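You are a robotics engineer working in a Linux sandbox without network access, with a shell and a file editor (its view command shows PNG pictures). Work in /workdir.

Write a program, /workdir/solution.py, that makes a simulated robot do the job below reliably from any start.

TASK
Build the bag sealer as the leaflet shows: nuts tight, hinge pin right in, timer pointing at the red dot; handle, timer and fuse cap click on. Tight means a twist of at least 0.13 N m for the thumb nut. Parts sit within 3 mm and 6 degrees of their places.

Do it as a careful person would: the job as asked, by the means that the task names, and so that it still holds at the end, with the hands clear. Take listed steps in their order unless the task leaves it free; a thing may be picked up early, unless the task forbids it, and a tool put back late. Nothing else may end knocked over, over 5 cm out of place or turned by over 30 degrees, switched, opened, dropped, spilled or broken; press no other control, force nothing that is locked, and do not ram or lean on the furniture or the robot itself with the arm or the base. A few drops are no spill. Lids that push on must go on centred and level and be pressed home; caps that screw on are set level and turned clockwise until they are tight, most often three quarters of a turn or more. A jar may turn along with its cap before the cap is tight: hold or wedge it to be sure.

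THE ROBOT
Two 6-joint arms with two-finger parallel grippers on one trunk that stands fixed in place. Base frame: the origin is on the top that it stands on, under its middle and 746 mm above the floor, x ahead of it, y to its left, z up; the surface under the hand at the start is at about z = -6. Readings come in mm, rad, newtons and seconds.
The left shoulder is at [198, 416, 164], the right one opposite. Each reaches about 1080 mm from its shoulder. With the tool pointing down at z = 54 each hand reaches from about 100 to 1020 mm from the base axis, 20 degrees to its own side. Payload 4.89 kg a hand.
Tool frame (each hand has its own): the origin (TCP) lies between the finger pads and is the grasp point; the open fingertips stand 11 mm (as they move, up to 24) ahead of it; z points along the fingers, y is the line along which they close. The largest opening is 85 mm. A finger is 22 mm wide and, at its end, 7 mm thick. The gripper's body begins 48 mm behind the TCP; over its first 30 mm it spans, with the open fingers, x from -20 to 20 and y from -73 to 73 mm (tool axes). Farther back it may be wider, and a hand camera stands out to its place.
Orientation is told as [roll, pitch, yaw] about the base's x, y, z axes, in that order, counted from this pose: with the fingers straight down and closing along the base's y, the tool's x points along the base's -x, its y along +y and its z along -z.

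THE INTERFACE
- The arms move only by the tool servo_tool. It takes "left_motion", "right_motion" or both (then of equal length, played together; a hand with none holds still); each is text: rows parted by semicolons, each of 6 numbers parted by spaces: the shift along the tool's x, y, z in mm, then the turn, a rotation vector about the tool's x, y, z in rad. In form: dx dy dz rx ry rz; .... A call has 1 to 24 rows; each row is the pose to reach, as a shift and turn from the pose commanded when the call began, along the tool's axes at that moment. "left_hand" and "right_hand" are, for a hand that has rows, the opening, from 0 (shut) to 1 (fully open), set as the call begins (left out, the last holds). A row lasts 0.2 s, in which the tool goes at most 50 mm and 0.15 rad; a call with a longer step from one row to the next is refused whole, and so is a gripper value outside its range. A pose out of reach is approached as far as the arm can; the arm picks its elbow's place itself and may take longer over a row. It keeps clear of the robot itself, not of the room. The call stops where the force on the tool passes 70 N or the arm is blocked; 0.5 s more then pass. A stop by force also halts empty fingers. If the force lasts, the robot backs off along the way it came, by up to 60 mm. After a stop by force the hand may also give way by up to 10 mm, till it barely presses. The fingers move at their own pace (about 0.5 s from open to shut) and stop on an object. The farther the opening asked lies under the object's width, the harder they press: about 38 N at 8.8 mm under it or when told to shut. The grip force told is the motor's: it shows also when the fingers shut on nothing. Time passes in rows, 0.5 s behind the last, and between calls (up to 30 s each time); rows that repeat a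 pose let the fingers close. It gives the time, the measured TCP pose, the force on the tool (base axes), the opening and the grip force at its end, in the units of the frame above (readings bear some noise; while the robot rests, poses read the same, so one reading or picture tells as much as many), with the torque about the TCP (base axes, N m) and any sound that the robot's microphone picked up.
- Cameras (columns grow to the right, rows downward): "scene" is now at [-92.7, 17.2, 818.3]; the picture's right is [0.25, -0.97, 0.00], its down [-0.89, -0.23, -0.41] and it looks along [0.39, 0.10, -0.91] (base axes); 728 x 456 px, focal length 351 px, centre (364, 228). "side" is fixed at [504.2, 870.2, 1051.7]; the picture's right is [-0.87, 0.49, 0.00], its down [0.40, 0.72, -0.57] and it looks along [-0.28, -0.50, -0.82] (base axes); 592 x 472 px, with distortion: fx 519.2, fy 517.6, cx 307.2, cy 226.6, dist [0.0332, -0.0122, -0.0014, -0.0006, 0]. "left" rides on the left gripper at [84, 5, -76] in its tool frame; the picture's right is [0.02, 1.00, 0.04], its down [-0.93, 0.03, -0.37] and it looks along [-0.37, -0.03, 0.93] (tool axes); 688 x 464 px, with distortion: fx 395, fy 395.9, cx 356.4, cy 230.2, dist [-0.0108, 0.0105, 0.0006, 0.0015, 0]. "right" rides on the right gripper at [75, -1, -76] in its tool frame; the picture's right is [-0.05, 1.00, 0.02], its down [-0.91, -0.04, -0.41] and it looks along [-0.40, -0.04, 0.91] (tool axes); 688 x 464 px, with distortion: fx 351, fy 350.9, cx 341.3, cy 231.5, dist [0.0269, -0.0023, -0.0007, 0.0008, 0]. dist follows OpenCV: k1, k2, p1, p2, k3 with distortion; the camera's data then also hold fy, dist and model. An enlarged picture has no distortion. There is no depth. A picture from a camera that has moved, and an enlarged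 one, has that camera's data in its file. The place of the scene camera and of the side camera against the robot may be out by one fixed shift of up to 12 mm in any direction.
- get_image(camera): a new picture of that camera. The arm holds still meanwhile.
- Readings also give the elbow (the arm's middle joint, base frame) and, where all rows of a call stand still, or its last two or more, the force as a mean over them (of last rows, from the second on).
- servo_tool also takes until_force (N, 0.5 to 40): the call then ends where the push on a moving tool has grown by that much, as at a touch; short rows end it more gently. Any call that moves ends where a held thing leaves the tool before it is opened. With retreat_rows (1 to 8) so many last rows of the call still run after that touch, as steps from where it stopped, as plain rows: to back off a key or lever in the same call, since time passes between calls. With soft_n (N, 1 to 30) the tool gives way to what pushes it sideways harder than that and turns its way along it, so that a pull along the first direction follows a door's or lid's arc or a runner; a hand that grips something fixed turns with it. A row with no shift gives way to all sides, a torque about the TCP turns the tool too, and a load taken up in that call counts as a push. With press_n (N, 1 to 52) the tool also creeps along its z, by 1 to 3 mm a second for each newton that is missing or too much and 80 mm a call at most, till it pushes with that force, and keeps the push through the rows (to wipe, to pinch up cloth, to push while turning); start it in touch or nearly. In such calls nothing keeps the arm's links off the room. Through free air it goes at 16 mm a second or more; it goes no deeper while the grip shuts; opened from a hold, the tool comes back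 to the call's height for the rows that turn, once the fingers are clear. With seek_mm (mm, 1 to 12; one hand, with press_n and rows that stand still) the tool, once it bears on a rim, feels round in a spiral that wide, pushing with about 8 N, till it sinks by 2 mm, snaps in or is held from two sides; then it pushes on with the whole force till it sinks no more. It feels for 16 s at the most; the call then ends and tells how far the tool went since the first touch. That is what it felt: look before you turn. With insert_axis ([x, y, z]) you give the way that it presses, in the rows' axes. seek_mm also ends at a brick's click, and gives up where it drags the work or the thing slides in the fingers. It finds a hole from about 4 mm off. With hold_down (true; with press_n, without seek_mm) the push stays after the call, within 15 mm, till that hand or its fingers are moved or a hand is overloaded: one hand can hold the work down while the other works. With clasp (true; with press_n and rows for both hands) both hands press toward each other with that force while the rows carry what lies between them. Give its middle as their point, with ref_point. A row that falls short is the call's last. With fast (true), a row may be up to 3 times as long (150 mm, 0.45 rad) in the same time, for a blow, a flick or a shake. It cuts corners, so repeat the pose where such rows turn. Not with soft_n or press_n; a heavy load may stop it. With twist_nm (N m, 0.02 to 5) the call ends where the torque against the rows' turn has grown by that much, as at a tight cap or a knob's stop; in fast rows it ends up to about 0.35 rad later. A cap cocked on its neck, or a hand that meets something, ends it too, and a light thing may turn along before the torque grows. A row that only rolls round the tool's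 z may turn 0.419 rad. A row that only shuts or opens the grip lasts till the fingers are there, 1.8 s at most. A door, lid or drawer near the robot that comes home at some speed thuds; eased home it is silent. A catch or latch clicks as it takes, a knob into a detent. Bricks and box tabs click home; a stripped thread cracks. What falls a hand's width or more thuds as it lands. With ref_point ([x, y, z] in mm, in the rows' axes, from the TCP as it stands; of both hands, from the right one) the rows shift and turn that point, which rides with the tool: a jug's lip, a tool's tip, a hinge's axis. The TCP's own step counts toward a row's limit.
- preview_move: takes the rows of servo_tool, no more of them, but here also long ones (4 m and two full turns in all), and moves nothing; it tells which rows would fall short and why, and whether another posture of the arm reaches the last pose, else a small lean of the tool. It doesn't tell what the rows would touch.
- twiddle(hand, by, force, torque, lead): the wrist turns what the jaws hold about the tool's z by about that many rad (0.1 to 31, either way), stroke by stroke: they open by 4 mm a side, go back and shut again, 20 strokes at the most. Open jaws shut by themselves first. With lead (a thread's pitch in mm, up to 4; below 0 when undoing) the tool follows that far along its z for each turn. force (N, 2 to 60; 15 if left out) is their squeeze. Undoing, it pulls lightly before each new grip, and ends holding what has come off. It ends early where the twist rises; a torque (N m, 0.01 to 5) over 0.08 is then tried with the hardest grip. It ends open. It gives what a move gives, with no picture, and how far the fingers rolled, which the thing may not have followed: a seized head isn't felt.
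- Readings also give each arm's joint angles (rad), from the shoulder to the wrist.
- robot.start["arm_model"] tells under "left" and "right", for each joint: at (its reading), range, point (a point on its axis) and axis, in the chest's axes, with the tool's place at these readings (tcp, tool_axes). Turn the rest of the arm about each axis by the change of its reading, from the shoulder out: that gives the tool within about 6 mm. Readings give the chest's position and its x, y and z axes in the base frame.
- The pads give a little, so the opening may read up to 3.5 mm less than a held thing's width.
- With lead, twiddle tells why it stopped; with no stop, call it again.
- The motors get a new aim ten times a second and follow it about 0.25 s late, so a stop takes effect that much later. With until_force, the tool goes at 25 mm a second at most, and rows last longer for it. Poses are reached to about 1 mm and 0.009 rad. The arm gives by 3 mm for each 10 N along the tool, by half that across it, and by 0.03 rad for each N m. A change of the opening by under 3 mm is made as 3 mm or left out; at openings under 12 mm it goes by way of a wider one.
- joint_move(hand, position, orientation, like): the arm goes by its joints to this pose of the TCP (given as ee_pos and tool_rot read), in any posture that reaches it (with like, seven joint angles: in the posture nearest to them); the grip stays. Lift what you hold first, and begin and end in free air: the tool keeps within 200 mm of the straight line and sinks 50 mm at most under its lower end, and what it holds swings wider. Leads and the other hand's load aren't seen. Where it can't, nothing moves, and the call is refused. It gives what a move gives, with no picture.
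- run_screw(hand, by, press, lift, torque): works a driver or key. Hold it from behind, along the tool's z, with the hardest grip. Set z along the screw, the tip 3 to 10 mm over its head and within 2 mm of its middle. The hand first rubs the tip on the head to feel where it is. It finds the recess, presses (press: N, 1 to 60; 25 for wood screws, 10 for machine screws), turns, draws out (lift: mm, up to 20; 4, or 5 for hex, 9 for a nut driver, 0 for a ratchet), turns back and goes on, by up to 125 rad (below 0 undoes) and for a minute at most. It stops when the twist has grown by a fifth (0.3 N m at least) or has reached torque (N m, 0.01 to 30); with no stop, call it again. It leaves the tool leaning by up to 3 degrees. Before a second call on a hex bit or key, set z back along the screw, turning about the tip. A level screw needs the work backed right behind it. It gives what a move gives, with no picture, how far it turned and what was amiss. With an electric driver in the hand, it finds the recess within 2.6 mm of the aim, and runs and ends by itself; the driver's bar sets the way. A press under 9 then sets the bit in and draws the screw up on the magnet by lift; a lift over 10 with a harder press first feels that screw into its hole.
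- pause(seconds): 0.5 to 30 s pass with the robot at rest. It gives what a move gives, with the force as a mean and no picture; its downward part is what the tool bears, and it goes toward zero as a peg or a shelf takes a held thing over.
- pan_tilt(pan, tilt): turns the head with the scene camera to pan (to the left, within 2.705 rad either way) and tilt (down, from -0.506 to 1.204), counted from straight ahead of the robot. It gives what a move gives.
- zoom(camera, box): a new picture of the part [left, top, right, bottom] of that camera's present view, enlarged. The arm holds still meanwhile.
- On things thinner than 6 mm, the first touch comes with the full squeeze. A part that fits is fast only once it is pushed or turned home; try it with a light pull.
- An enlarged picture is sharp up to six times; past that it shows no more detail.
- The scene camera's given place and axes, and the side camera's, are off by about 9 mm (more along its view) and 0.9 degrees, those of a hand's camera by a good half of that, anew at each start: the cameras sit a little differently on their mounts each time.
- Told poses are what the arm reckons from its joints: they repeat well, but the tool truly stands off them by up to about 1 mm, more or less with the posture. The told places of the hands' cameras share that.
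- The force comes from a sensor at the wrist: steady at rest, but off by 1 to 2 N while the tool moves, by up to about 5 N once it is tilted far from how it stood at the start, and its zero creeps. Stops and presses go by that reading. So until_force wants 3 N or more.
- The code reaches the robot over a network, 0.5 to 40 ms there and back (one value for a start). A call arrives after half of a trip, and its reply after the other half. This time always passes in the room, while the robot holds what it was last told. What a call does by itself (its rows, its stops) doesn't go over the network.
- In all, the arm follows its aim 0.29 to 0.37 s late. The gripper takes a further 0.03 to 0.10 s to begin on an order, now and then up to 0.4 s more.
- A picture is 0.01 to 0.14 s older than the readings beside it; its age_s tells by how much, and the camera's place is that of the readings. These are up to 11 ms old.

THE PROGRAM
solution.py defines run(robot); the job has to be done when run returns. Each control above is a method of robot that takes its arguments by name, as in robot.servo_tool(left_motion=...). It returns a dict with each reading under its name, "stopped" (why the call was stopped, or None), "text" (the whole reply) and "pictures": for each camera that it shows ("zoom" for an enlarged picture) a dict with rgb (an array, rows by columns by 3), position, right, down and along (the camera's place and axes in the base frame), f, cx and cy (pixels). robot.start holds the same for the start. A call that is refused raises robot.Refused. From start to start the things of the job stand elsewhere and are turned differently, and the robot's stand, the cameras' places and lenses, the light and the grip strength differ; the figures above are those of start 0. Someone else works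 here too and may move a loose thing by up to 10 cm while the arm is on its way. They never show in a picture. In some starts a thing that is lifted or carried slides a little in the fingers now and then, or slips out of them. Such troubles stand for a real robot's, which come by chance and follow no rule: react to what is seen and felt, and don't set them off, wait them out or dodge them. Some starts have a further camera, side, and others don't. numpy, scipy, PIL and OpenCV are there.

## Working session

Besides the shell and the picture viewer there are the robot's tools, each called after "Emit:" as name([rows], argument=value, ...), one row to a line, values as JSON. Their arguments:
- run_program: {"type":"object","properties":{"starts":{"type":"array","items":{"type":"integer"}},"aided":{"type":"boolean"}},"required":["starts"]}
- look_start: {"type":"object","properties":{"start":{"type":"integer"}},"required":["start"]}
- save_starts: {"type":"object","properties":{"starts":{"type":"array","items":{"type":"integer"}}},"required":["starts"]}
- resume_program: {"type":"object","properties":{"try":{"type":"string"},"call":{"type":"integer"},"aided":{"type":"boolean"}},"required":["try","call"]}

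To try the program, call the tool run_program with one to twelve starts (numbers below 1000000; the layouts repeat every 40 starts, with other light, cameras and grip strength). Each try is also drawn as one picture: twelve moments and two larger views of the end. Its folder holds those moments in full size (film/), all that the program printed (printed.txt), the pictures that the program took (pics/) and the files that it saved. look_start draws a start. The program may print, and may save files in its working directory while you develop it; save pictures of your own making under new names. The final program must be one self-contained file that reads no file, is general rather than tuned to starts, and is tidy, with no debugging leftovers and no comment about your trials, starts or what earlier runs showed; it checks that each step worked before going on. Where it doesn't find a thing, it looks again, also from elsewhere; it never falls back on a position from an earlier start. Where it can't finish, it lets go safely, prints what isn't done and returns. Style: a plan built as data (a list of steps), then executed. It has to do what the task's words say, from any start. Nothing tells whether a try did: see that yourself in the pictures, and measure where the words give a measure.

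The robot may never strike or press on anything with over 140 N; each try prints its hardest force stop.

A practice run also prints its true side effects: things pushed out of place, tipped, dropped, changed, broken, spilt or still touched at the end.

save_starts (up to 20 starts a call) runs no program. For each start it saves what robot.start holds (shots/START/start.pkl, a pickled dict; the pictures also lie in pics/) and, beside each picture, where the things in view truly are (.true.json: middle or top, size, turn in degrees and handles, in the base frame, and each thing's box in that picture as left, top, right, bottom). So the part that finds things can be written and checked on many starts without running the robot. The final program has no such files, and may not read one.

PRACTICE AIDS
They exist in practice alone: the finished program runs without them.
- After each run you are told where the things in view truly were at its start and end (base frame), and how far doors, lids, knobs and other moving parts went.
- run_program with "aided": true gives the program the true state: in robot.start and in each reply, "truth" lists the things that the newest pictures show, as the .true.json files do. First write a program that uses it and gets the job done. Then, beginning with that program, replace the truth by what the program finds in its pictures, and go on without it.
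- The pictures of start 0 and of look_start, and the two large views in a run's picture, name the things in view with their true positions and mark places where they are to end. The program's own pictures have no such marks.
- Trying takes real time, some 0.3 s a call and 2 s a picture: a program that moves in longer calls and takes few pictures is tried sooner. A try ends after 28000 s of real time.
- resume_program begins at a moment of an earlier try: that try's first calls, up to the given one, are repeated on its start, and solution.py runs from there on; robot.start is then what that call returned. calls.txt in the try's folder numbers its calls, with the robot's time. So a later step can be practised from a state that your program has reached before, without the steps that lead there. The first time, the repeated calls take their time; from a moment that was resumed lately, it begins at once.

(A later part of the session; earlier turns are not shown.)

Emit:
run_program(starts=[400,414,436,240,310,422,423,425,426,427,428,429])

```text
start 400: the program ran to its end; ended at 1744 s after 936 calls; force stops 0; side effects: none; picture: runs/021_start400/film.png
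truly, at the start (base frame, mm): sealer body middle [275.0, 157.0, 42.0], turned 40.0 degrees; insulating bar middle [192.0, -113.0, 15.0], turned -6.0 degrees; heating strip middle [356.0, 377.0, 12.0], turned -172.0 degrees; non-stick cover middle [201.0, -178.0, 12.0], turned -14.0 degrees; clamp strip middle [364.0, 464.0, 12.0], turned -178.0 degrees; clamp strip middle [355.0, 419.0, 12.0], turned 5.0 degrees; ceramic fuse middle [373.0, 509.0, 17.0], turned -130.0 degrees; pressure arm middle [171.0, -275.0, 25.0], turned -6.0 degrees; hinge pin middle [487.0, 493.0, 9.0], turned -91.0 degrees; thumb nut middle [225.0, 452.0, 8.0], turned 21.0 degrees; thumb nut middle [261.0, 565.0, 8.0], turned -123.0 degrees; thumb nut middle [288.0, 538.0, 8.0], turned -158.0 degrees; thumb nut middle [249.0, 580.0, 8.0], turned 26.0 degrees; fuse cap middle [446.0, 537.0, 13.0], turned -167.0 degrees; timer knob middle [504.0, 413.0, 11.0], turned -68.0 degrees; arm handle middle [514.0, 555.0, 17.0], turned 16.0 degrees
truly, at the end (base frame, mm): sealer body middle [272.0, 160.0, 42.0], turned 41.0 degrees; insulating bar middle [242.0, 159.0, 47.0], turned 41.0 degrees; heating strip middle [242.0, 159.0, 55.0], turned -139.0 degrees; non-stick cover middle [242.0, 158.0, 52.0], turned 41.0 degrees; clamp strip middle [226.0, 177.0, 53.0], turned -139.0 degrees; clamp strip middle [258.0, 141.0, 53.0], turned 41.0 degrees; ceramic fuse middle [207.0, 49.0, 64.0], turned 99.0 degrees; pressure arm middle [257.0, 171.0, 77.0], turned 41.0 degrees; hinge pin middle [352.0, 247.0, 75.0], turned 41.0 degrees; thumb nut middle [207.0, 98.0, 61.0], turned 79.0 degrees; thumb nut middle [307.0, 184.0, 61.0], turned -96.0 degrees; thumb nut middle [276.0, 220.0, 61.0],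 turned -83.0 degrees; thumb nut middle [176.0, 134.0, 61.0], turned 31.0 degrees; fuse cap middle [207.0, 50.0, 71.0], turned 18.0 degrees; timer knob middle [278.0, 117.0, 58.0], turned 40.0 degrees; arm handle middle [179.0, 102.0, 101.0], turned -39.0 degrees
timer knob: it has swung in the fingers
The bag sealer is built.

start 414: the program ran to its end; ended at 2123 s after 1075 calls; force stops 0; side effects: none; picture: runs/021_start414/film.png
truly, at the start (base frame, mm): sealer body middle [331.0, -158.0, 47.0], turned 110.0 degrees; insulating bar middle [340.0, -383.0, 19.0], turned -174.0 degrees; heating strip middle [353.0, 74.0, 16.0], turned 21.0 degrees; non-stick cover middle [317.0, -473.0, 16.0], turned -3.0 degrees; clamp strip middle [339.0, 168.0, 16.0], turned 24.0 degrees; clamp strip middle [347.0, 127.0, 16.0], turned 32.0 degrees; ceramic fuse middle [310.0, 213.0, 21.0], turned -47.0 degrees; pressure arm middle [227.0, -592.0, 27.0], turned -163.0 degrees; hinge pin middle [466.0, 216.0, 13.0], turned -82.0 degrees; thumb nut middle [223.0, 107.0, 12.0], turned 174.0 degrees; thumb nut middle [184.0, 295.0, 3.0], turned -169.0 degrees; thumb nut middle [229.0, 227.0, 12.0], turned 173.0 degrees; thumb nut middle [263.0, 250.0, 12.0], turned 157.0 degrees; fuse cap middle [328.0, 249.0, 17.0], turned 107.0 degrees; timer knob middle [368.0, 245.0, 14.0], turned -36.0 degrees; arm handle middle [489.0, 153.0, 21.0], turned -13.0 degrees
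truly, at the end (base frame, mm): sealer body middle [329.0, -157.0, 47.0], turned 110.0 degrees; insulating bar middle [320.0, -187.0, 53.0], turned 110.0 degrees; heating strip middle [320.0, -187.0, 61.0], turned -70.0 degrees; non-stick cover middle [319.0, -187.0, 57.0], turned -70.0 degrees; clamp strip middle [296.0, -195.0, 58.0], turned -70.0 degrees; clamp strip middle [342.0, -179.0, 58.0], turned -70.0 degrees; ceramic fuse middle [412.0, -261.0, 70.0], turned -60.0 degrees; pressure arm middle [313.0, -169.0, 83.0], turned 110.0 degrees; hinge pin middle [275.0, -49.0, 81.0], turned 109.0 degrees; thumb nut middle [365.0, -243.0, 67.0], turned -75.0 degrees; thumb nut middle [319.0, -259.0, 67.0], turned -73.0 degrees; thumb nut middle [273.0, -131.0, 67.0], turned -15.0 degrees; thumb nut middle [319.0, -114.0, 67.0], turned 178.0 degrees; fuse cap middle [412.0, -260.0, 77.0], turned 123.0 degrees; timer knob middle [373.0, -167.0, 63.0], turned 110.0 degrees; arm handle middle [350.0, -270.0, 108.0], turned -115.0 degrees
fuse cap: it has slipped out of the fingers
fuse cap: the fingers met something beside it
fuse cap: the fingers met something beside it
fuse cap: the fingers met something beside it
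fuse cap: the fingers met something beside it
fuse cap: the fingers met something beside it
The bag sealer is built.

start 436: the program ran to its end; ended at 925 s after 521 calls; force stops 0; side effects: none; picture: runs/021_start436/film.png
truly, at the start (base frame, mm): sealer body middle [335.0, -19.0, 45.0], turned -167.0 degrees; insulating bar middle [280.0, -201.0, 19.0], turned 168.0 degrees; heating strip middle [369.0, 223.0, 16.0], turned 179.0 degrees; non-stick cover middle [291.0, -267.0, 16.0], turned -10.0 degrees; clamp strip middle [370.0, 303.0, 16.0], turned -4.0 degrees; clamp strip middle [372.0, 258.0, 16.0], turned 174.0 degrees; ceramic fuse middle [364.0, 334.0, 21.0], turned 31.0 degrees; pressure arm middle [288.0, -406.0, 18.0], turned -13.0 degrees; hinge pin middle [500.0, 330.0, 12.0], turned -92.0 degrees; thumb nut middle [210.0, 395.0, 3.0], turned -132.0 degrees; thumb nut middle [297.0, 386.0, 11.0], turned -132.0 degrees; thumb nut middle [327.0, 358.0, 11.0], turned 164.0 degrees; thumb nut middle [362.0, 450.0, 3.0], turned 23.0 degrees; fuse cap middle [435.0, 395.0, 17.0], turned 40.0 degrees; timer knob middle [249.0, 424.0, 14.0], turned -77.0 degrees; arm handle middle [501.0, 199.0, 21.0], turned -53.0 degrees
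truly, at the end (base frame, mm): sealer body middle [335.0, -19.0, 45.0], turned -167.0 degrees; insulating bar middle [361.0, -32.0, 50.0], turned -167.0 degrees; heating strip middle [361.0, -31.0, 58.0], turned -167.0 degrees; non-stick cover middle [362.0, -31.0, 55.0], turned 13.0 degrees; clamp strip middle [367.0, -54.0, 55.0], turned 14.0 degrees; clamp strip middle [357.0, -8.0, 55.0], turned -167.0 degrees; ceramic fuse middle [364.0, 334.0, 21.0], turned 31.0 degrees; pressure arm middle [288.0, -406.0, 18.0], turned -13.0 degrees; hinge pin middle [500.0, 330.0, 12.0], turned -92.0 degrees; thumb nut middle [210.0, 395.0, 3.0], turned -132.0 degrees; thumb nut middle [304.0, -69.0, 64.0], turned 158.0 degrees; thumb nut middle [419.0, 6.0, 64.0], turned 141.0 degrees; thumb nut middle [362.0, 450.0, 3.0], turned 23.0 degrees; fuse cap middle [435.0, 395.0, 17.0], turned 40.0 degrees; timer knob middle [249.0, 424.0, 14.0], turned -77.0 degrees; arm handle middle [501.0, 199.0, 21.0], turned -53.0 degrees
thumb nut: the arms are in each other's way
thumb nut: the arms are in each other's way
thumb nut: the arms are in each other's way
thumb nut: the arms are in each other's way
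thumb nut: the arms are in each other's way
thumb nut: the arms are in each other's way
thumb nut: the arms are in each other's way
Not done: thumb nut, thumb nut, ceramic fuse, fuse cap, timer knob, pressure arm, hinge pin, arm handle

start 240: the program ran to its end; ended at 1845 s after 960 calls; force stops 0; side effects: none; picture: runs/021_start240/film.png
truly, at the start (base frame, mm): sealer body middle [275.0, 157.0, 42.0], turned 40.0 degrees; insulating bar middle [192.0, -113.0, 15.0], turned -6.0 degrees; heating strip middle [356.0, 377.0, 12.0], turned -172.0 degrees; non-stick cover middle [201.0, -178.0, 12.0], turned -14.0 degrees; clamp strip middle [364.0, 464.0, 12.0], turned -178.0 degrees; clamp strip middle [355.0, 419.0, 12.0], turned 5.0 degrees; ceramic fuse middle [373.0, 509.0, 17.0], turned -130.0 degrees; pressure arm middle [171.0, -275.0, 25.0], turned -6.0 degrees; hinge pin middle [487.0, 493.0, 9.0], turned -91.0 degrees; thumb nut middle [225.0, 452.0, 8.0], turned 21.0 degrees; thumb nut middle [261.0, 565.0, 8.0], turned -123.0 degrees; thumb nut middle [288.0, 538.0, 8.0], turned -158.0 degrees; thumb nut middle [249.0, 580.0, 8.0], turned 26.0 degrees; fuse cap middle [446.0, 537.0, 13.0], turned -167.0 degrees; timer knob middle [504.0, 413.0, 11.0], turned -68.0 degrees; arm handle middle [514.0, 555.0, 17.0], turned 16.0 degrees
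truly, at the end (base frame, mm): sealer body middle [272.0, 160.0, 42.0], turned 40.0 degrees; insulating bar middle [241.0, 159.0, 47.0], turned 40.0 degrees; heating strip middle [242.0, 160.0, 55.0], turned -140.0 degrees; non-stick cover middle [241.0, 160.0, 52.0], turned 40.0 degrees; clamp strip middle [226.0, 178.0, 53.0], turned -140.0 degrees; clamp strip middle [257.0, 142.0, 53.0], turned 40.0 degrees; ceramic fuse middle [206.0, 51.0, 63.0], turned 175.0 degrees; pressure arm middle [257.0, 171.0, 77.0], turned 41.0 degrees; hinge pin middle [352.0, 247.0, 75.0], turned 40.0 degrees; thumb nut middle [206.0, 99.0, 61.0], turned 125.0 degrees; thumb nut middle [307.0, 184.0, 61.0], turned -140.0 degrees; thumb nut middle [277.0, 220.0, 61.0], turned 176.0 degrees; thumb nut middle [176.0, 135.0, 61.0], turned 63.0 degrees; fuse cap middle [206.0, 51.0, 71.0], turned -133.0 degrees; timer knob middle [277.0, 117.0, 58.0], turned 41.0 degrees; arm handle middle [178.0, 103.0, 101.0], turned -161.0 degrees
The bag sealer is built.

start 310: the program ran to its end; ended at 2371 s after 1337 calls; force stops 0; side effects: none; picture: runs/021_start310/film.png
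truly, at the start (base frame, mm): sealer body middle [310.0, 104.0, 48.0], turned 156.0 degrees; insulating bar middle [248.0, -84.0, 21.0], turned 168.0 degrees; heating strip middle [353.0, 296.0, 18.0], turned -3.0 degrees; non-stick cover middle [232.0, -158.0, 18.0], turned -12.0 degrees; clamp strip middle [377.0, 378.0, 19.0], turned -13.0 degrees; clamp strip middle [363.0, 336.0, 19.0], turned -9.0 degrees; ceramic fuse middle [387.0, 414.0, 23.0], turned 66.0 degrees; pressure arm middle [148.0, -239.0, 29.0], turned 1.0 degrees; hinge pin middle [504.0, 374.0, 15.0], turned -107.0 degrees; thumb nut middle [196.0, 408.0, 5.0], turned -146.0 degrees; thumb nut middle [299.0, 520.0, 14.0], turned 159.0 degrees; thumb nut middle [318.0, 445.0, 14.0], turned -66.0 degrees; thumb nut middle [362.0, 494.0, 14.0], turned -158.0 degrees; fuse cap middle [296.0, 466.0, 20.0], turned 127.0 degrees; timer knob middle [443.0, 415.0, 17.0], turned 23.0 degrees; arm handle middle [428.0, 548.0, 15.0], turned 41.0 degrees
truly, at the end (base frame, mm): sealer body middle [309.0, 104.0, 48.0], turned 156.0 degrees; insulating bar middle [323.0, 77.0, 54.0], turned 156.0 degrees; heating strip middle [323.0, 77.0, 62.0], turned -24.0 degrees; non-stick cover middle [323.0, 77.0, 58.0], turned -24.0 degrees; clamp strip middle [313.0, 56.0, 59.0], turned -24.0 degrees; clamp strip middle [333.0, 99.0, 59.0], turned -24.0 degrees; ceramic fuse middle [436.0, 93.0, 70.0], turned -39.0 degrees; pressure arm middle [606.0, 506.0, 20.0], turned -60.0 degrees; hinge pin middle [504.0, 374.0, 15.0], turned -107.0 degrees; thumb nut middle [253.0, 82.0, 67.0], turned 13.0 degrees; thumb nut middle [374.0, 29.0, 67.0], turned -13.0 degrees; thumb nut middle [393.0, 72.0, 67.0],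 turned 53.0 degrees; thumb nut middle [272.0, 125.0, 67.0], turned -47.0 degrees; fuse cap middle [436.0, 93.0, 77.0], turned 116.0 degrees; timer knob middle [345.0, 128.0, 64.0], turned 157.0 degrees; arm handle middle [428.0, 548.0, 15.0], turned 41.0 degrees
fuse cap: it is no longer where it was seen
pressure arm: it bears 4 mm short of its seat
pressure arm: it bears 4 mm short of its seat
pressure arm: it bears 3 mm short of its seat
pressure arm: it bears 4 mm short of its seat
pressure arm: it bears 4 mm short of its seat
pressure arm: it bears 4 mm short of its seat
pressure arm: it bears 3 mm short of its seat
pressure arm: it bears 3 mm short of its seat
pressure arm: it bears 3 mm short of its seat
pressure arm: it bears 4 mm short of its seat
pressure arm: it bears 4 mm short of its seat
Not done: pressure arm, hinge pin, arm handle

start 422: the program ran to its end; ended at 1797 s after 959 calls; force stops 0; side effects: none; picture: runs/021_start422/film.png
truly, at the start (base frame, mm): sealer body middle [283.0, -144.0, 41.0], turned -6.0 degrees; insulating bar middle [302.0, -342.0, 13.0], turned -169.0 degrees; heating strip middle [337.0, 68.0, 10.0], turned 17.0 degrees; non-stick cover middle [306.0, -428.0, 9.0], turned 14.0 degrees; clamp strip middle [321.0, 151.0, 10.0], turned 10.0 degrees; clamp strip middle [330.0, 112.0, 10.0], turned 12.0 degrees; ceramic fuse middle [336.0, 192.0, 15.0], turned -94.0 degrees; pressure arm middle [323.0, -514.0, 25.0], turned 14.0 degrees; hinge pin middle [445.0, 210.0, 6.0], turned -80.0 degrees; thumb nut middle [214.0, 194.0, 5.0], turned -46.0 degrees; thumb nut middle [186.0, 232.0, 5.0], turned 48.0 degrees; thumb nut middle [254.0, 176.0, 5.0], turned -40.0 degrees; thumb nut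 middle [362.0, 242.0, 5.0], turned -35.0 degrees; fuse cap middle [193.0, 311.0, 2.0], turned 14.0 degrees; timer knob middle [439.0, 246.0, 8.0], turned 151.0 degrees; arm handle middle [211.0, 77.0, 15.0], turned 54.0 degrees
truly, at the end (base frame, mm): sealer body middle [282.0, -144.0, 41.0], turned -6.0 degrees; insulating bar middle [260.0, -123.0, 46.0], turned 174.0 degrees; non-stick cover middle [261.0, -123.0, 51.0], turned -6.0 degrees; clamp strip middle [263.0, -99.0, 51.0], turned -6.0 degrees; clamp strip middle [258.0, -147.0, 51.0], turned -6.0 degrees; ceramic fuse middle [155.0, -173.0, 63.0], turned -116.0 degrees; pressure arm middle [280.0, -124.0, 76.0], turned -6.0 degrees; hinge pin middle [403.0, -144.0, 74.0], turned -7.0 degrees; thumb nut middle [330.0, -106.0, 60.0], turned 155.0 degrees; thumb nut middle [196.0, -91.0, 60.0], turned 41.0 degrees; thumb nut middle [190.0, -139.0, 60.0], turned -140.0 degrees; thumb nut middle [325.0, -154.0, 60.0], turned -140.0 degrees; fuse cap middle [155.0, -173.0, 70.0], turned 98.0 degrees; timer knob middle [254.0, -179.0, 56.0], turned -5.0 degrees; arm handle middle [174.0, -113.0, 101.0], turned 33.0 degrees; leaflet middle [606.0, -147.0, 123.0], turned -92.0 degrees
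thumb nut: the fingers closed to 9.0 mm, not to 16.9
thumb nut: it is no longer where it was seen
The bag sealer is built.

start 423: the program ran to its end; ended at 1654 s after 951 calls; force stops 0; side effects: none; picture: runs/021_start423/film.png
truly, at the start (base frame, mm): sealer body middle [315.0, -44.0, 44.0], turned -27.0 degrees; insulating bar middle [323.0, -307.0, 17.0], turned -173.0 degrees; heating strip middle [366.0, 151.0, 14.0], turned -174.0 degrees; non-stick cover middle [332.0, -388.0, 13.0], turned 16.0 degrees; clamp strip middle [356.0, 242.0, 14.0], turned -176.0 degrees; clamp strip middle [365.0, 193.0, 14.0], turned 179.0 degrees; ceramic fuse middle [354.0, 276.0, 19.0], turned 173.0 degrees; pressure arm middle [353.0, -483.0, 24.0], turned -2.0 degrees; hinge pin middle [480.0, 284.0, 10.0], turned -84.0 degrees; thumb nut middle [233.0, 243.0, 9.0], turned 66.0 degrees; thumb nut middle [232.0, 363.0, 1.0], turned 93.0 degrees; thumb nut middle [316.0, 296.0, 9.0], turned 73.0 degrees; thumb nut middle [285.0, 322.0, 9.0], turned -32.0 degrees; fuse cap middle [256.0, 284.0, 15.0], turned -111.0 degrees; timer knob middle [460.0, 350.0, 12.0], turned 75.0 degrees; arm handle middle [487.0, 197.0, 19.0], turned 9.0 degrees
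truly, at the end (base frame, mm): sealer body middle [313.0, -44.0, 44.0], turned -27.0 degrees; insulating bar middle [301.0, -15.0, 49.0], turned 153.0 degrees; heating strip middle [301.0, -15.0, 58.0], turned 153.0 degrees; non-stick cover middle [300.0, -16.0, 54.0], turned -27.0 degrees; clamp strip middle [312.0, 6.0, 55.0], turned 153.0 degrees; clamp strip middle [290.0, -37.0, 55.0], turned 153.0 degrees; ceramic fuse middle [185.0, -25.0, 66.0], turned -157.0 degrees; pressure arm middle [318.0, -25.0, 79.0], turned -27.0 degrees; hinge pin middle [426.0, -85.0, 78.0], turned -27.0 degrees; thumb nut middle [230.0, -7.0, 63.0], turned 15.0 degrees; thumb nut middle [252.0, 36.0, 63.0], turned 10.0 degrees; thumb nut middle [371.0, -25.0, 63.0], turned 69.0 degrees; thumb nut middle [349.0, -68.0, 63.0], turned -122.0 degrees; fuse cap middle [185.0, -26.0, 73.0], turned -80.0 degrees; timer knob middle [275.0, -66.0, 60.0], turned -27.0 degrees; arm handle middle [224.0, 23.0, 104.0], turned 84.0 degrees
pressure arm: it has slipped out of the fingers
hinge pin: it is no longer where it was seen
The bag sealer is built.

start 425: the program ran to its end; ended at 1677 s after 963 calls; force stops 0; side effects: none; picture: runs/021_start425/film.png
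truly, at the start (base frame, mm): sealer body middle [331.0, 154.0, 39.0], turned 174.0 degrees; insulating bar middle [194.0, -55.0, 13.0], turned 174.0 degrees; heating strip middle [395.0, 300.0, 9.0], turned -3.0 degrees; non-stick cover middle [213.0, -141.0, 9.0], turned 3.0 degrees; clamp strip middle [404.0, 382.0, 10.0], turned -8.0 degrees; clamp strip middle [398.0, 343.0, 10.0], turned 178.0 degrees; ceramic fuse middle [410.0, 450.0, 14.0], turned 158.0 degrees; pressure arm middle [235.0, -250.0, 20.0], turned 111.0 degrees; hinge pin middle [529.0, 404.0, 6.0], turned -96.0 degrees; thumb nut middle [284.0, 351.0, 5.0], turned -166.0 degrees; thumb nut middle [304.0, 463.0, 5.0], turned 143.0 degrees; thumb nut middle [363.0, 436.0, 5.0], turned -89.0 degrees; thumb nut middle [366.0, 540.0, -3.0], turned 16.0 degrees; fuse cap middle [512.0, 351.0, 11.0], turned 170.0 degrees; timer knob middle [475.0, 407.0, 8.0], turned 156.0 degrees; arm handle middle [510.0, 484.0, 14.0], turned 93.0 degrees
truly, at the end (base frame, mm): sealer body middle [330.0, 154.0, 39.0], turned 173.0 degrees; insulating bar middle [350.0, 133.0, 44.0], turned -6.0 degrees; heating strip middle [351.0, 133.0, 52.0], turned -7.0 degrees; non-stick cover middle [351.0, 132.0, 49.0], turned -6.0 degrees; clamp strip middle [348.0, 110.0, 49.0], turned -7.0 degrees; clamp strip middle [354.0, 156.0, 49.0], turned 173.0 degrees; ceramic fuse middle [453.0, 182.0, 60.0], turned 156.0 degrees; pressure arm middle [332.0, 135.0, 73.0], turned 174.0 degrees; hinge pin middle [213.0, 154.0, 72.0], turned 173.0 degrees; thumb nut middle [418.0, 149.0, 58.0], turned 127.0 degrees; thumb nut middle [288.0, 164.0, 58.0], turned 57.0 degrees; thumb nut middle [283.0, 117.0, 58.0], turned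 -83.0 degrees; thumb nut middle [413.0, 103.0, 58.0], turned 55.0 degrees; fuse cap middle [453.0, 182.0, 68.0], turned 95.0 degrees; timer knob middle [357.0, 188.0, 55.0], turned 173.0 degrees; arm handle middle [434.0, 123.0, 98.0], turned -27.0 degrees
timer knob: the fingers met something beside it
The bag sealer is built.

start 426: the program ran to its end; ended at 1722 s after 957 calls; force stops 0; side effects: none; picture: runs/021_start426/film.png
truly, at the start (base frame, mm): sealer body middle [279.0, 109.0, 40.0], turned -98.0 degrees; insulating bar middle [219.0, -102.0, 13.0], turned 164.0 degrees; heating strip middle [399.0, 306.0, 9.0], turned 164.0 degrees; non-stick cover middle [220.0, -185.0, 9.0], turned -17.0 degrees; clamp strip middle [419.0, 387.0, 10.0], turned 165.0 degrees; clamp strip middle [410.0, 346.0, 10.0], turned 164.0 degrees; ceramic fuse middle [430.0, 451.0, 15.0], turned 4.0 degrees; pressure arm middle [145.0, -277.0, 20.0], turned 5.0 degrees; hinge pin middle [553.0, 390.0, 6.0], turned -103.0 degrees; thumb nut middle [285.0, 511.0, -4.0], turned 163.0 degrees; thumb nut middle [360.0, 514.0, 5.0], turned 167.0 degrees; thumb nut middle [387.0, 453.0, 5.0], turned 65.0 degrees; thumb nut middle [404.0, 538.0, -4.0], turned -83.0 degrees; fuse cap middle [312.0, 535.0, 11.0], turned -13.0 degrees; timer knob middle [525.0, 459.0, 8.0], turned -39.0 degrees; arm handle middle [559.0, 289.0, 15.0], turned 157.0 degrees
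truly, at the end (base frame, mm): sealer body middle [277.0, 109.0, 40.0], turned -98.0 degrees; insulating bar middle [300.0, 130.0, 45.0], turned 82.0 degrees; heating strip middle [300.0, 130.0, 54.0], turned 82.0 degrees; non-stick cover middle [300.0, 131.0, 50.0], turned -98.0 degrees; clamp strip middle [323.0, 127.0, 51.0], turned 82.0 degrees; clamp strip middle [276.0, 134.0, 51.0], turned 82.0 degrees; ceramic fuse middle [253.0, 237.0, 62.0], turned -19.0 degrees; pressure arm middle [298.0, 111.0, 75.0], turned -99.0 degrees; hinge pin middle [274.0, -11.0, 74.0], turned -99.0 degrees; thumb nut middle [314.0, 60.0, 59.0], turned -22.0 degrees; thumb nut middle [266.0, 67.0, 59.0], turned 15.0 degrees; thumb nut middle [285.0, 201.0, 59.0], turned -72.0 degrees; thumb nut middle [333.0, 194.0, 59.0], turned 124.0 degrees; fuse cap middle [253.0, 238.0, 70.0], turned -50.0 degrees; timer knob middle [243.0, 138.0, 56.0], turned -98.0 degrees; arm handle middle [314.0, 216.0, 101.0], turned -136.0 degrees
thumb nut: the fingers met something beside it
pressure arm: the left arm fell short of its way
The bag sealer is built.

start 427: the program ran to its end; ended at 1688 s after 951 calls; force stops 0; side effects: none; picture: runs/021_start427/film.png
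truly, at the start (base frame, mm): sealer body middle [377.0, -119.0, 44.0], turned 85.0 degrees; insulating bar middle [339.0, -367.0, 18.0], turned -165.0 degrees; heating strip middle [263.0, 117.0, 15.0], turned 17.0 degrees; non-stick cover middle [363.0, -433.0, 14.0], turned 15.0 degrees; clamp strip middle [241.0, 195.0, 15.0], turned 15.0 degrees; clamp strip middle [250.0, 153.0, 15.0], turned 17.0 degrees; pressure arm middle [380.0, -515.0, 29.0], turned 15.0 degrees; hinge pin middle [356.0, 257.0, 11.0], turned -77.0 degrees; thumb nut middle [124.0, 223.0, 10.0], turned -16.0 degrees; thumb nut middle [92.0, 257.0, 10.0], turned -36.0 degrees; thumb nut middle [161.0, 217.0, 10.0], turned -53.0 degrees; thumb nut middle [178.0, 297.0, 10.0], turned 17.0 degrees; fuse cap middle [451.0, 124.0, 8.0], turned -167.0 degrees; timer knob middle [232.0, 295.0, 13.0], turned 162.0 degrees; arm handle middle [378.0, 303.0, 20.0], turned 173.0 degrees; leaflet middle [644.0, -97.0, 129.0], turned -81.0 degrees
truly, at the end (base frame, mm): sealer body middle [375.0, -118.0, 44.0], turned 85.0 degrees; insulating bar middle [355.0, -139.0, 49.0], turned -95.0 degrees; heating strip middle [355.0, -140.0, 57.0], turned -95.0 degrees; non-stick cover middle [355.0, -140.0, 54.0], turned 85.0 degrees; clamp strip middle [331.0, -137.0, 55.0], turned -95.0 degrees; clamp strip middle [378.0, -142.0, 55.0], turned -95.0 degrees; ceramic fuse middle [406.0, -241.0, 66.0], turned -116.0 degrees; pressure arm middle [357.0, -122.0, 78.0], turned 85.0 degrees; hinge pin middle [372.0, -3.0, 77.0], turned 85.0 degrees; thumb nut middle [337.0, -73.0, 63.0], turned -132.0 degrees; thumb nut middle [326.0, -203.0, 63.0], turned -45.0 degrees; thumb nut middle [372.0, -207.0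, 63.0], turned -171.0 degrees; thumb nut middle [384.0, -77.0, 63.0], turned -145.0 degrees; fuse cap middle [406.0, -240.0, 73.0], turned 145.0 degrees; timer knob middle [410.0, -144.0, 60.0], turned 85.0 degrees; arm handle middle [348.0, -224.0, 103.0], turned 126.0 degrees
The bag sealer is built.

start 428: the program ran to its end; ended at 1876 s after 940 calls; force stops 0; side effects: none; picture: runs/021_start428/film.png
truly, at the start (base frame, mm): sealer body middle [286.0, 105.0, 40.0], turned 66.0 degrees; insulating bar middle [231.0, -94.0, 13.0], turned 162.0 degrees; heating strip middle [378.0, 330.0, 10.0], turned 167.0 degrees; non-stick cover middle [215.0, -159.0, 10.0], turned -14.0 degrees; clamp strip middle [399.0, 407.0, 11.0], turned 166.0 degrees; clamp strip middle [390.0, 367.0, 11.0], turned 169.0 degrees; ceramic fuse middle [390.0, 444.0, 15.0], turned 5.0 degrees; pressure arm middle [191.0, -239.0, 25.0], turned -14.0 degrees; hinge pin middle [527.0, 412.0, 7.0], turned -103.0 degrees; thumb nut middle [312.0, 490.0, 6.0], turned 44.0 degrees; thumb nut middle [261.0, 512.0, -3.0], turned 55.0 degrees; thumb nut middle [341.0, 477.0, 6.0], turned 122.0 degrees; thumb nut middle [357.0, 537.0, 6.0], turned -170.0 degrees; fuse cap middle [221.0, 394.0, 1.0], turned -107.0 degrees; timer knob middle [310.0, 308.0, 0.0], turned 82.0 degrees; arm handle middle [511.0, 323.0, 15.0], turned 106.0 degrees
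truly, at the end (base frame, mm): sealer body middle [283.0, 106.0, 40.0], turned 66.0 degrees; insulating bar middle [257.0, 92.0, 45.0], turned 66.0 degrees; heating strip middle [257.0, 93.0, 53.0], turned 66.0 degrees; non-stick cover middle [257.0, 93.0, 50.0], turned -114.0 degrees; clamp strip middle [235.0, 102.0, 50.0], turned 65.0 degrees; clamp strip middle [278.0, 83.0, 50.0], turned 66.0 degrees; ceramic fuse middle [272.0, -20.0, 61.0], turned -143.0 degrees; pressure arm middle [264.0, 109.0, 74.0], turned 66.0 degrees; hinge pin middle [318.0, 217.0, 73.0], turned 66.0 degrees; thumb nut middle [262.0, 162.0, 59.0], turned 119.0 degrees; thumb nut middle [305.0, 143.0, 59.0], turned 176.0 degrees; thumb nut middle [251.0, 24.0, 59.0], turned -166.0 degrees; thumb nut middle [208.0, 43.0, 59.0], turned -160.0 degrees; fuse cap middle [272.0, -20.0, 68.0], turned -84.0 degrees; timer knob middle [307.0, 70.0, 55.0], turned 65.0 degrees; arm handle middle [222.0, 15.0, 98.0], turned 95.0 degrees
The bag sealer is built.

start 429: the program ran to its end; ended at 2079 s after 1011 calls; force stops 0; side effects: none; picture: runs/021_start429/film.png
truly, at the start (base frame, mm): sealer body middle [246.0, -71.0, 49.0], turned -140.0 degrees; insulating bar middle [346.0, -309.0, 22.0], turned -163.0 degrees; heating strip middle [290.0, 132.0, 19.0], turned 18.0 degrees; non-stick cover middle [360.0, -383.0, 18.0], turned 25.0 degrees; clamp strip middle [275.0, 217.0, 19.0], turned 10.0 degrees; clamp strip middle [280.0, 173.0, 19.0], turned -163.0 degrees; ceramic fuse middle [273.0, 254.0, 24.0], turned -159.0 degrees; pressure arm middle [444.0, -473.0, 29.0], turned -3.0 degrees; hinge pin middle [394.0, 274.0, 15.0], turned -79.0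 degrees; thumb nut middle [161.0, 192.0, 14.0], turned 5.0 degrees; thumb nut middle [189.0, 257.0, 14.0], turned 75.0 degrees; thumb nut middle [199.0, 304.0, 14.0], turned -82.0 degrees; fuse cap middle [409.0, 198.0, 20.0], turned -15.0 degrees; timer knob middle [279.0, 384.0, 9.0], turned 90.0 degrees; arm handle middle [406.0, 317.0, 24.0], turned -123.0 degrees; leaflet middle [607.0, -33.0, 133.0], turned -79.0 degrees
truly, at the end (base frame, mm): sealer body middle [245.0, -70.0, 49.0], turned -139.0 degrees; insulating bar middle [276.0, -69.0, 54.0], turned -139.0 degrees; heating strip middle [276.0, -68.0, 62.0], turned 41.0 degrees; non-stick cover middle [277.0, -69.0, 59.0], turned 41.0 degrees; clamp strip middle [291.0, -86.0, 60.0], turned -139.0 degrees; clamp strip middle [260.0, -51.0, 60.0], turned 41.0 degrees; ceramic fuse middle [310.0, 42.0, 71.0], turned -174.0 degrees; pressure arm middle [262.0, -82.0, 84.0], turned -139.0 degrees; hinge pin middle [165.0, -158.0, 83.0], turned -139.0 degrees; thumb nut middle [310.0, -7.0, 68.0], turned -44.0 degrees; thumb nut middle [342.0, -43.0, 68.0], turned -46.0 degrees; thumb nut middle [241.0, -131.0, 68.0], turned 91.0 degrees; thumb nut middle [210.0, -95.0, 68.0], turned -156.0 degrees; fuse cap middle [310.0, 42.0, 78.0], turned -89.0 degrees; timer knob middle [239.0, -26.0, 65.0], turned -140.0 degrees; arm handle middle [342.0, -13.0, 109.0], turned -77.0 degrees
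heating strip: it has slipped out of the fingers
The bag sealer is built.
```

```bash
cd /workdir; ls runs | tail -3; grep -n -m1 -B8 -A16 "PRINT thumb nut: the arms" runs/021_start436/log.txt | grep -v "   pic" | cut -c1-150
```

```text
021_start428
021_start429
021_start436
765-  part 0.775 0.742 466 [ 0.3  -0.05  3.57 -0.   -0.    0.23] 0.0
766-  misfit [ 0.23 -0.37  0.5 ] [ 0.  0. -0.]
767-======= 7 thumb nut t 820.6 call 498 real 2287
768-  misfit [-175.9  -445.57  -59.07] [ 0. -0. -0.]
769-  misfit [ -15.1  -426.72  -59.56] [ 0.  0. -0.]
770-  misfit [ -15.1  -426.72  -59.56] [ 0.  0. -0.]
771-choice thumb nut 28.617 right 25 (array([3.72, 4.71, 1.5 ]), array([ 0.,  0., -1.]))
772-   #499 t=830.2 servo l n=20 p=[563.6,385.2,276.9] r=[0.0,0.0,0.747] F=[0.5,-0.5,-0.6] T=[0.08,0.05,-0.02] gap=28.6/0.0 
773:PRINT thumb nut: the arms are in each other's way
774-choice thumb nut 28.617 right 25 (array([3.72, 4.71, 1.5 ]), array([ 0.,  0., -1.]))
775-   #500 t=841.8 servo l n=24 p=[182.5,911.0,276.7] r=[0.003,0.004,2.14] F=[0.3,-0.2,-0.3] T=[0.04,0.04,-0.01] gap=28.6/0.0 
776-   #501 t=844.9 servo l n=12 p=[-162.1,873.7,276.6] r=[0.0,0.005,2.84] F=[0.0,-0.3,0.2] T=[0.04,-0.01,0.0] gap=28.6/0.0 
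777-PRINT thumb nut: the arms are in each other's way
778-   #502 t=852.2 servo l n=24 p=[405.7,657.1,400.7] r=[0.003,-0.003,1.004] F=[0.3,-0.4,-0.5] T=[0.05,0.05,0.0] gap=28.6/0.0 
779-   #503 t=853.7 servo l n=4 p=[435.3,560.5,419.1] r=[0.002,0.002,0.698] F=[0.0,0.4,-0.3] T=[-0.06,0.0,-0.01] gap=28.6/0.1 
780-   #504 t=858.0 servo r n=18 p=[443.3,-360.4,297.7] r=[-0.006,-0.005,-0.203] F=[-0.1,0.5,-0.2] T=[-0.08,-0.01,-0.02] gap=85.3/0.1 
781-choice thumb nut 28.617 right 25 (array([3.72, 4.71, 1.5 ]), array([ 0.,  0., -1.]))
782-   #505 t=864.5 servo l n=8 p=[562.7,384.6,277.2] r=[-0.002,0.002,0.196] F=[-0.2,-0.5,-0.8] T=[0.07,-0.05,0.0] gap=28.6/0.1 
783-PRINT thumb nut: the arms are in each other's way
784-   #506 t=867.8 servo l n=4 p=[556.4,510.7,276.9] r=[-0.005,0.002,0.445] F=[-0.6,-0.3,-0.5] T=[0.06,-0.1,-0.01] gap=28.6/0.0 
785-   #507 t=869.3 servo r n=4 p=[417.8,-267.9,297.4] r=[-0.005,-0.007,0.042] F=[0.2,0.7,-0.2] T=[-0.1,0.02,-0.01] gap=85.3/0.0 
786-choice thumb nut 28.617 right 25 (array([3.72, 4.71, 1.5 ]), array([ 0.,  0., -1.]))
787-   #508 t=875.9 servo l n=8 p=[538.5,261.6,276.5] r=[0.002,-0.002,-0.056] F=[-0.6,-0.8,-1.1] T=[0.12,-0.09,0.01] gap=28.6/0.0 
788-PRINT thumb nut: the arms are in each other's way
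789-   #509 t=879.7 servo l n=8 p=[447.6,458.4,296.3] r=[-0.002,0.003,0.447] F=[1.5,-0.5,-0.7] T=[0.11,0.18,-0.01] gap=28.6/0.1 
```

```bash
cd /workdir; sed -n '/======= 12 /,$p' runs/021_start310/log.txt | grep -v "   pic" | awk '/PRINT/{n++} n<1||(n==1&&/PRINT/)' | grep -v "n=2 " | cut -c1-170; grep -h "SET IN pressure\|STUCK pressure" runs/0[12][0169]*/log.txt | awk '{printf "%s%s ", ($1=="STUCK"?"S":""), $NF}'
```

```text
======= 12 pressure arm t 1793.5 call 941 real 4000
  misfit [ 23.84 313.89 -52.77   2.97 407.94 -53.42] [-0.04  0.17 25.01]
  misfit [ 23.84 313.89 -52.77   2.97 407.94 -53.42] [-0.04  0.17 25.01]
choice pressure arm 26.07 left 28 (array([-2.84,  0.  , 12.  ]), array([ 0.,  0., -1.]))
   #942 t=1796.8 servo r n=8 p=[471.8,24.2,265.0] r=[-0.005,0.0,1.616] F=[-1.3,1.5,0.0] T=[-0.23,-0.17,-0.04] gap=85.1/0.1 
   #943 t=1802.2 servo hand=60.0 l n=24 p=[326.1,14.6,164.4] r=[-0.328,-0.14,-0.29] F=[0.3,0.4,0.2] T=[-0.09,0.02,-0.03] gap=59.9/0.0 
   #944 t=1807.5 servo hand=60.0 l n=24 p=[219.4,-126.2,145.4] r=[0.298,-0.332,-2.237] F=[0.6,0.2,0.0] T=[-0.06,0.06,-0.05] gap=59.9/0.1 
   #945 t=1810.9 servo hand=60.0 l n=14 p=[134.5,-184.8,131.1] r=[0.503,0.007,-3.121] F=[0.8,0.8,-0.1] T=[-0.15,0.08,-0.06] gap=59.9/0.1 
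   #948 t=1812.6 servo l n=5 p=[151.1,-239.1,101.0] r=[0.002,0.0,-3.121] F=[-0.9,-0.1,0.1] T=[0.0,-0.15,0.02] gap=59.9/0.0 
pick fit 0.902 0.823 0.753 1032 [ 0.14 -0.54 -0.76 -0.    0.17  0.21] z 8.597 sag 0.0
   #951 t=1814.2 servo hand=28.0 l n=1 p=[151.2,-239.9,77.7] r=[0.002,0.0,-3.121] F=[-0.6,-0.2,0.6] T=[0.02,-0.1,0.02] gap=28.1/0.1 
   #953 t=1817.6 servo until_force=4.5 l n=9 p=[151.0,-240.1,45.0] r=[0.002,0.0,-3.121] F=[-0.3,0.0,0.7] T=[-0.02,-0.06,0.02] gap=28.1/0.0 
   #954 t=1819.0 servo hand=9.74 l n=3 p=[151.0,-240.2,45.1] r=[0.002,0.0,-3.112] F=[-0.3,-0.4,0.5] T=[-0.01,-0.06,0.02] gap=18.7/34.0 
   #955 t=1821.0 servo until_force=9 l n=5 p=[151.2,-239.7,81.4] r=[0.002,0.0,-3.112] F=[-0.7,0.2,-1.6] T=[-0.04,-0.11,0.0] gap=18.7/34.3 
   #956 t=1824.4 servo l n=11 p=[307.6,83.0,156.2] r=[0.0,0.0,2.73] F=[-0.8,0.0,-1.3] T=[-0.01,-0.15,0.0] gap=18.7/33.9 
   #957 t=1827.0 servo hand=85.0 r n=9 p=[357.4,-78.8,242.0] r=[-0.007,-0.75,1.969] F=[0.0,1.5,-0.9] T=[-0.03,0.02,0.05] gap=85.1/0.1 
  body right 0.658 1740 [-0.05 -0.12  0.28 -0.01  0.03 -0.11]
  body left 0.686 274 [-0.07 -0.64  0.18  0.    0.    0.03]
  part 0.783 0.567 1998 [-0.21  0.55 -0.22 -0.11  0.04 -0.06] 0.0
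   #964 t=1829.2 servo l n=3 p=[307.8,83.1,137.2] r=[0.0,0.0,2.73] F=[-0.3,-0.3,-0.7] T=[0.04,-0.07,0.01] gap=18.7/34.4 
  body right 0.558 1563 [ 0.02  0.73  0.37  0.01  0.   -0.1 ]
  body left 0.742 268 [ 0.12  0.31 -0.02  0.    0.   -0.  ]
  part 0.784 0.633 2021 [-0.05  0.28  0.44  0.   -0.13 -0.18] 0.0
   #974 t=1837.3 servo until_force=5 l n=19 p=[308.9,83.1,106.5] r=[-0.003,-0.004,2.726] F=[-0.1,-0.4,-1.5] T=[0.03,-0.04,0.01] gap=18.7/34.1 stopped in row 18 (left hand
STUCK pressure arm 7.323
   #975 t=1839.5 servo l n=8 p=[308.3,82.9,105.5] r=[0.002,-0.002,2.724] F=[0.5,-0.1,0.4] T=[0.04,0.01,-0.02] gap=18.7/34.4 
   #976 t=1841.0 servo until_force=5 l n=4 p=[308.6,82.9,103.0] r=[0.004,-0.003,2.726] F=[-0.4,-0.4,-0.8] T=[0.05,-0.05,0.01] gap=18.7/33.9 stopped in row 4 (left hand): 
   #977 t=1842.6 servo until_force=9 l n=5 p=[308.3,83.2,107.4] r=[-0.002,0.004,2.726] F=[0.1,-0.1,-1.9] T=[0.0,-0.01,0.01] gap=18.7/34.3 
   #978 t=1844.0 servo l n=4 p=[308.2,83.2,138.4] r=[-0.002,0.004,2.726] F=[-0.1,-0.3,-1.8] T=[0.02,-0.05,0.01] gap=18.7/33.7 
PRINT pressure arm: it bears 4 mm short of its seat
0.431 0.655 1.138 0.11 0.228 0.033 0.687 0.321 0.048 0.624 0.424 0.766 -0.02 0.335 0.521 0.678 0.426 -0.159 0.157 0.933 S19.267 0.467 0.123 0.143 0.509 0.029 0.439 0.054 -0.021 0.487 0.632 -0.183 0.543 S7.323 S8.064 S5.841 S6.28 S6.229 S8.463 S6.9 S7.883 S3.425 S7.116 S5.579 0.18 0.102 -0.032 0.539 0.244 0.081 0.308 0.071 0.712 
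```

```bash
cd /workdir; sed -n '/^def arm_shape/,/^def /p' src/d_parts.py | head -12; sed -n '/======= 12 /,$p' runs/021_start310/log.txt | grep "STUCK\|PRINT\|  part\|  body\|n=8\|choice" | cut -c1-140 | sed 's/ gap=.*//' | sed -n 8,52p; sed -n '/======= 12 /,$p' runs/021_start310/log.txt | sed -n '/#964/,/#974/p' | cut -c1-130
```

```text
def arm_shape():
    shape = Shape().box((-140.5, 140.5), (-9.9, 9.9), (10.1, 31.8)).box((-110, 69), (-4.6, 4.6), (0.2, 10.1))
    shape.lathe(-111.5, 0, [(3.4, 31.8), (3.4, 41.8), (2.2, 44)])
    return shape.ring((128.5, -9.9, 21), 3.5, EY).ring((128.5, 9.9, 21), 3.5, EY)


SHAPES = {
    "insulating bar": Shape().box((-100, 100), (-6.8, 6.8), (0.3, 11.7)),
    "heating strip": strip_shape(),
    "non-stick cover": cover_shape(),
    "clamp strip": clamp_shape(),
    "pressure arm": arm_shape(),
  part 0.784 0.633 2021 [-0.05  0.28  0.44  0.   -0.13 -0.18] 0.0
STUCK pressure arm 7.323
   #975 t=1839.5 servo l n=8 p=[308.3,82.9,105.5] r=[0.002,-0.002,2.724] F=[0.5,-0.1,0.4] T=[0.04,0.01,-0.02]
PRINT pressure arm: it bears 4 mm short of its seat
  body right 0.648 1732 [-0.15  0.32  0.36 -0.01  0.03 -0.12]
  body left 0.797 316 [-0.15  0.06  0.06  0.    0.    0.  ]
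  part 0.786 0.605 1980 [-0.59 -0.07 -0.66 -0.11 -2.59  0.11] 0.0
  body right 0.56 1571 [ 0.08  0.32  0.38  0.01  0.   -0.09]
  body left 0.787 248 [ 0.04  0.1  -0.03  0.    0.   -0.  ]
  part 0.775 0.614 2011 [-0.32  0.02  0.28  0.11 -0.01 -0.05] 0.0
STUCK pressure arm 8.064
   #998 t=1858.7 servo l n=8 p=[308.3,83.5,105.8] r=[0.0,0.045,2.724] F=[-0.4,0.4,-0.3] T=[0.06,0.08,0.01]
PRINT pressure arm: it bears 4 mm short of its seat
  body right 0.657 1748 [ 0.28 -0.03  0.48 -0.01  0.03 -0.09]
  body left 0.802 246 [-0.06  0.05 -0.03  0.    0.   -0.01]
  part 0.762 0.625 1975 [-0.72 -0.58 -0.47  0.4  -2.57  0.08] 0.0
  body right 0.567 1581 [ 0.35  0.03  0.45  0.02 -0.   -0.08]
  body left 0.766 230 [ 0.1 -0.1 -0.   0.   0.   0. ]
  part 0.753 0.663 1997 [-0.02  0.19  0.03 -0.   -0.04 -0.09] 0.0
STUCK pressure arm 5.841
   #1028 t=1908.5 servo l n=8 p=[306.5,83.9,103.4] r=[0.007,0.094,2.731] F=[1.5,-0.2,-0.2] T=[0.01,0.18,-0.01]
PRINT pressure arm: it bears 3 mm short of its seat
choice pressure arm 1.191 left 28 (array([-2.84,  0.  , 12.  ]), array([ 0.,  0., -1.]))
  body right 0.653 1712 [ 0.16  0.09  0.24 -0.01  0.02 -0.1 ]
  body left 0.795 152 [0.09 0.2  0.04 0.   0.   0.  ]
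  part 0.76 0.581 1968 [-0.56  0.97  0.01 -0.11  0.23 -0.05] 0.0
  body right 0.575 1632 [ 0.12 -0.03  0.2   0.01  0.   -0.08]
  body left 0.833 146 [-0.19 -0.16 -0.01  0.    0.    0.  ]
  part 0.751 0.609 1992 [ 0.03 -0.23 -0.3  -0.11 -0.04  0.02] 0.0
STUCK pressure arm 6.28
   #1078 t=1986.1 servo l n=8 p=[306.9,83.4,103.2] r=[-0.004,-0.004,-0.417] F=[0.5,-0.4,-1.6] T=[0.06,0.01,-0.03]
PRINT pressure arm: it bears 4 mm short of its seat
  body right 0.666 1737 [ 0.29 -0.04  0.32 -0.01  0.02 -0.09]
  body left 0.801 152 [ 0.15 -0.05  0.    0.    0.    0.  ]
  part 0.765 0.602 1970 [ 0.99  0.1   0.24 -0.23  2.65  0.07] 0.0
  body right 0.582 1599 [ 0.1   0.12  0.33  0.01 -0.   -0.07]
  body left 0.813 144 [ 0.15 -0.17  0.03  0.    0.   -0.  ]
  part 0.745 0.637 2004 [-0.1   0.03 -0.14 -0.28  0.02 -0.  ] 0.0
STUCK pressure arm 6.229
   #1113 t=2032.4 servo l n=8 p=[307.4,83.1,103.5] r=[-0.011,-0.053,-0.416] F=[1.7,-0.1,-0.3] T=[0.03,0.16,-0.05]
PRINT pressure arm: it bears 4 mm short of its seat
  body right 0.663 1752 [-0.12 -0.06  0.32 -0.01  0.02 -0.09]
  body left 0.838 150 [-0.08  0.22 -0.    0.    0.    0.  ]
  part 0.688 0.599 1960 [ 0.39  0.11 -0.26 -0.28  2.87  0.08] 0.0
  body right 0.566 1605 [ 0.01 -0.1   0.26  0.01 -0.01 -0.07]
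   #964 t=1829.2 servo l n=3 p=[307.8,83.1,137.2] r=[0.0,0.0,2.73] F=[-0.3,-0.3,-0.7] T=[0.04,-0.07,0.01] gap=18.7/34.4 
   pic 413 right [110, 63, 485, 316]
   pic 414 right [106, 96, 278, 212]
   pic 415 right [386, 225, 508, 307]
   pic 416 right [107, 26, 482, 279]
  body right 0.558 1563 [ 0.02  0.73  0.37  0.01  0.   -0.1 ]
   pic 417 left [0, 0, 688, 464]
   pic 418 left [0, 0, 688, 464]
  body left 0.742 268 [ 0.12  0.31 -0.02  0.    0.   -0.  ]
  part 0.784 0.633 2021 [-0.05  0.28  0.44  0.   -0.13 -0.18] 0.0
   #971 t=1831.2 servo l n=2 p=[308.6,83.2,137.0] r=[0.0,0.0,2.73] F=[-0.3,-0.2,-1.1] T=[0.01,-0.06,0.02] gap=18.7/34.3 
   #972 t=1832.2 servo l n=2 p=[308.5,83.2,137.1] r=[0.0,0.0,2.733] F=[-0.2,-0.7,-1.1] T=[0.08,-0.06,0.01] gap=18.7/34.0 
   #973 t=1833.2 servo l n=2 p=[308.6,83.3,137.1] r=[0.0,0.0,2.726] F=[-0.5,-0.4,-1.1] T=[0.04,-0.1,0.01] gap=18.7/34.5 
   #974 t=1837.3 servo until_force=5 l n=19 p=[308.9,83.1,106.5] r=[-0.003,-0.004,2.726] F=[-0.1,-0.4,-1.5] T=[0.03,-0.04,0.01] ga
```

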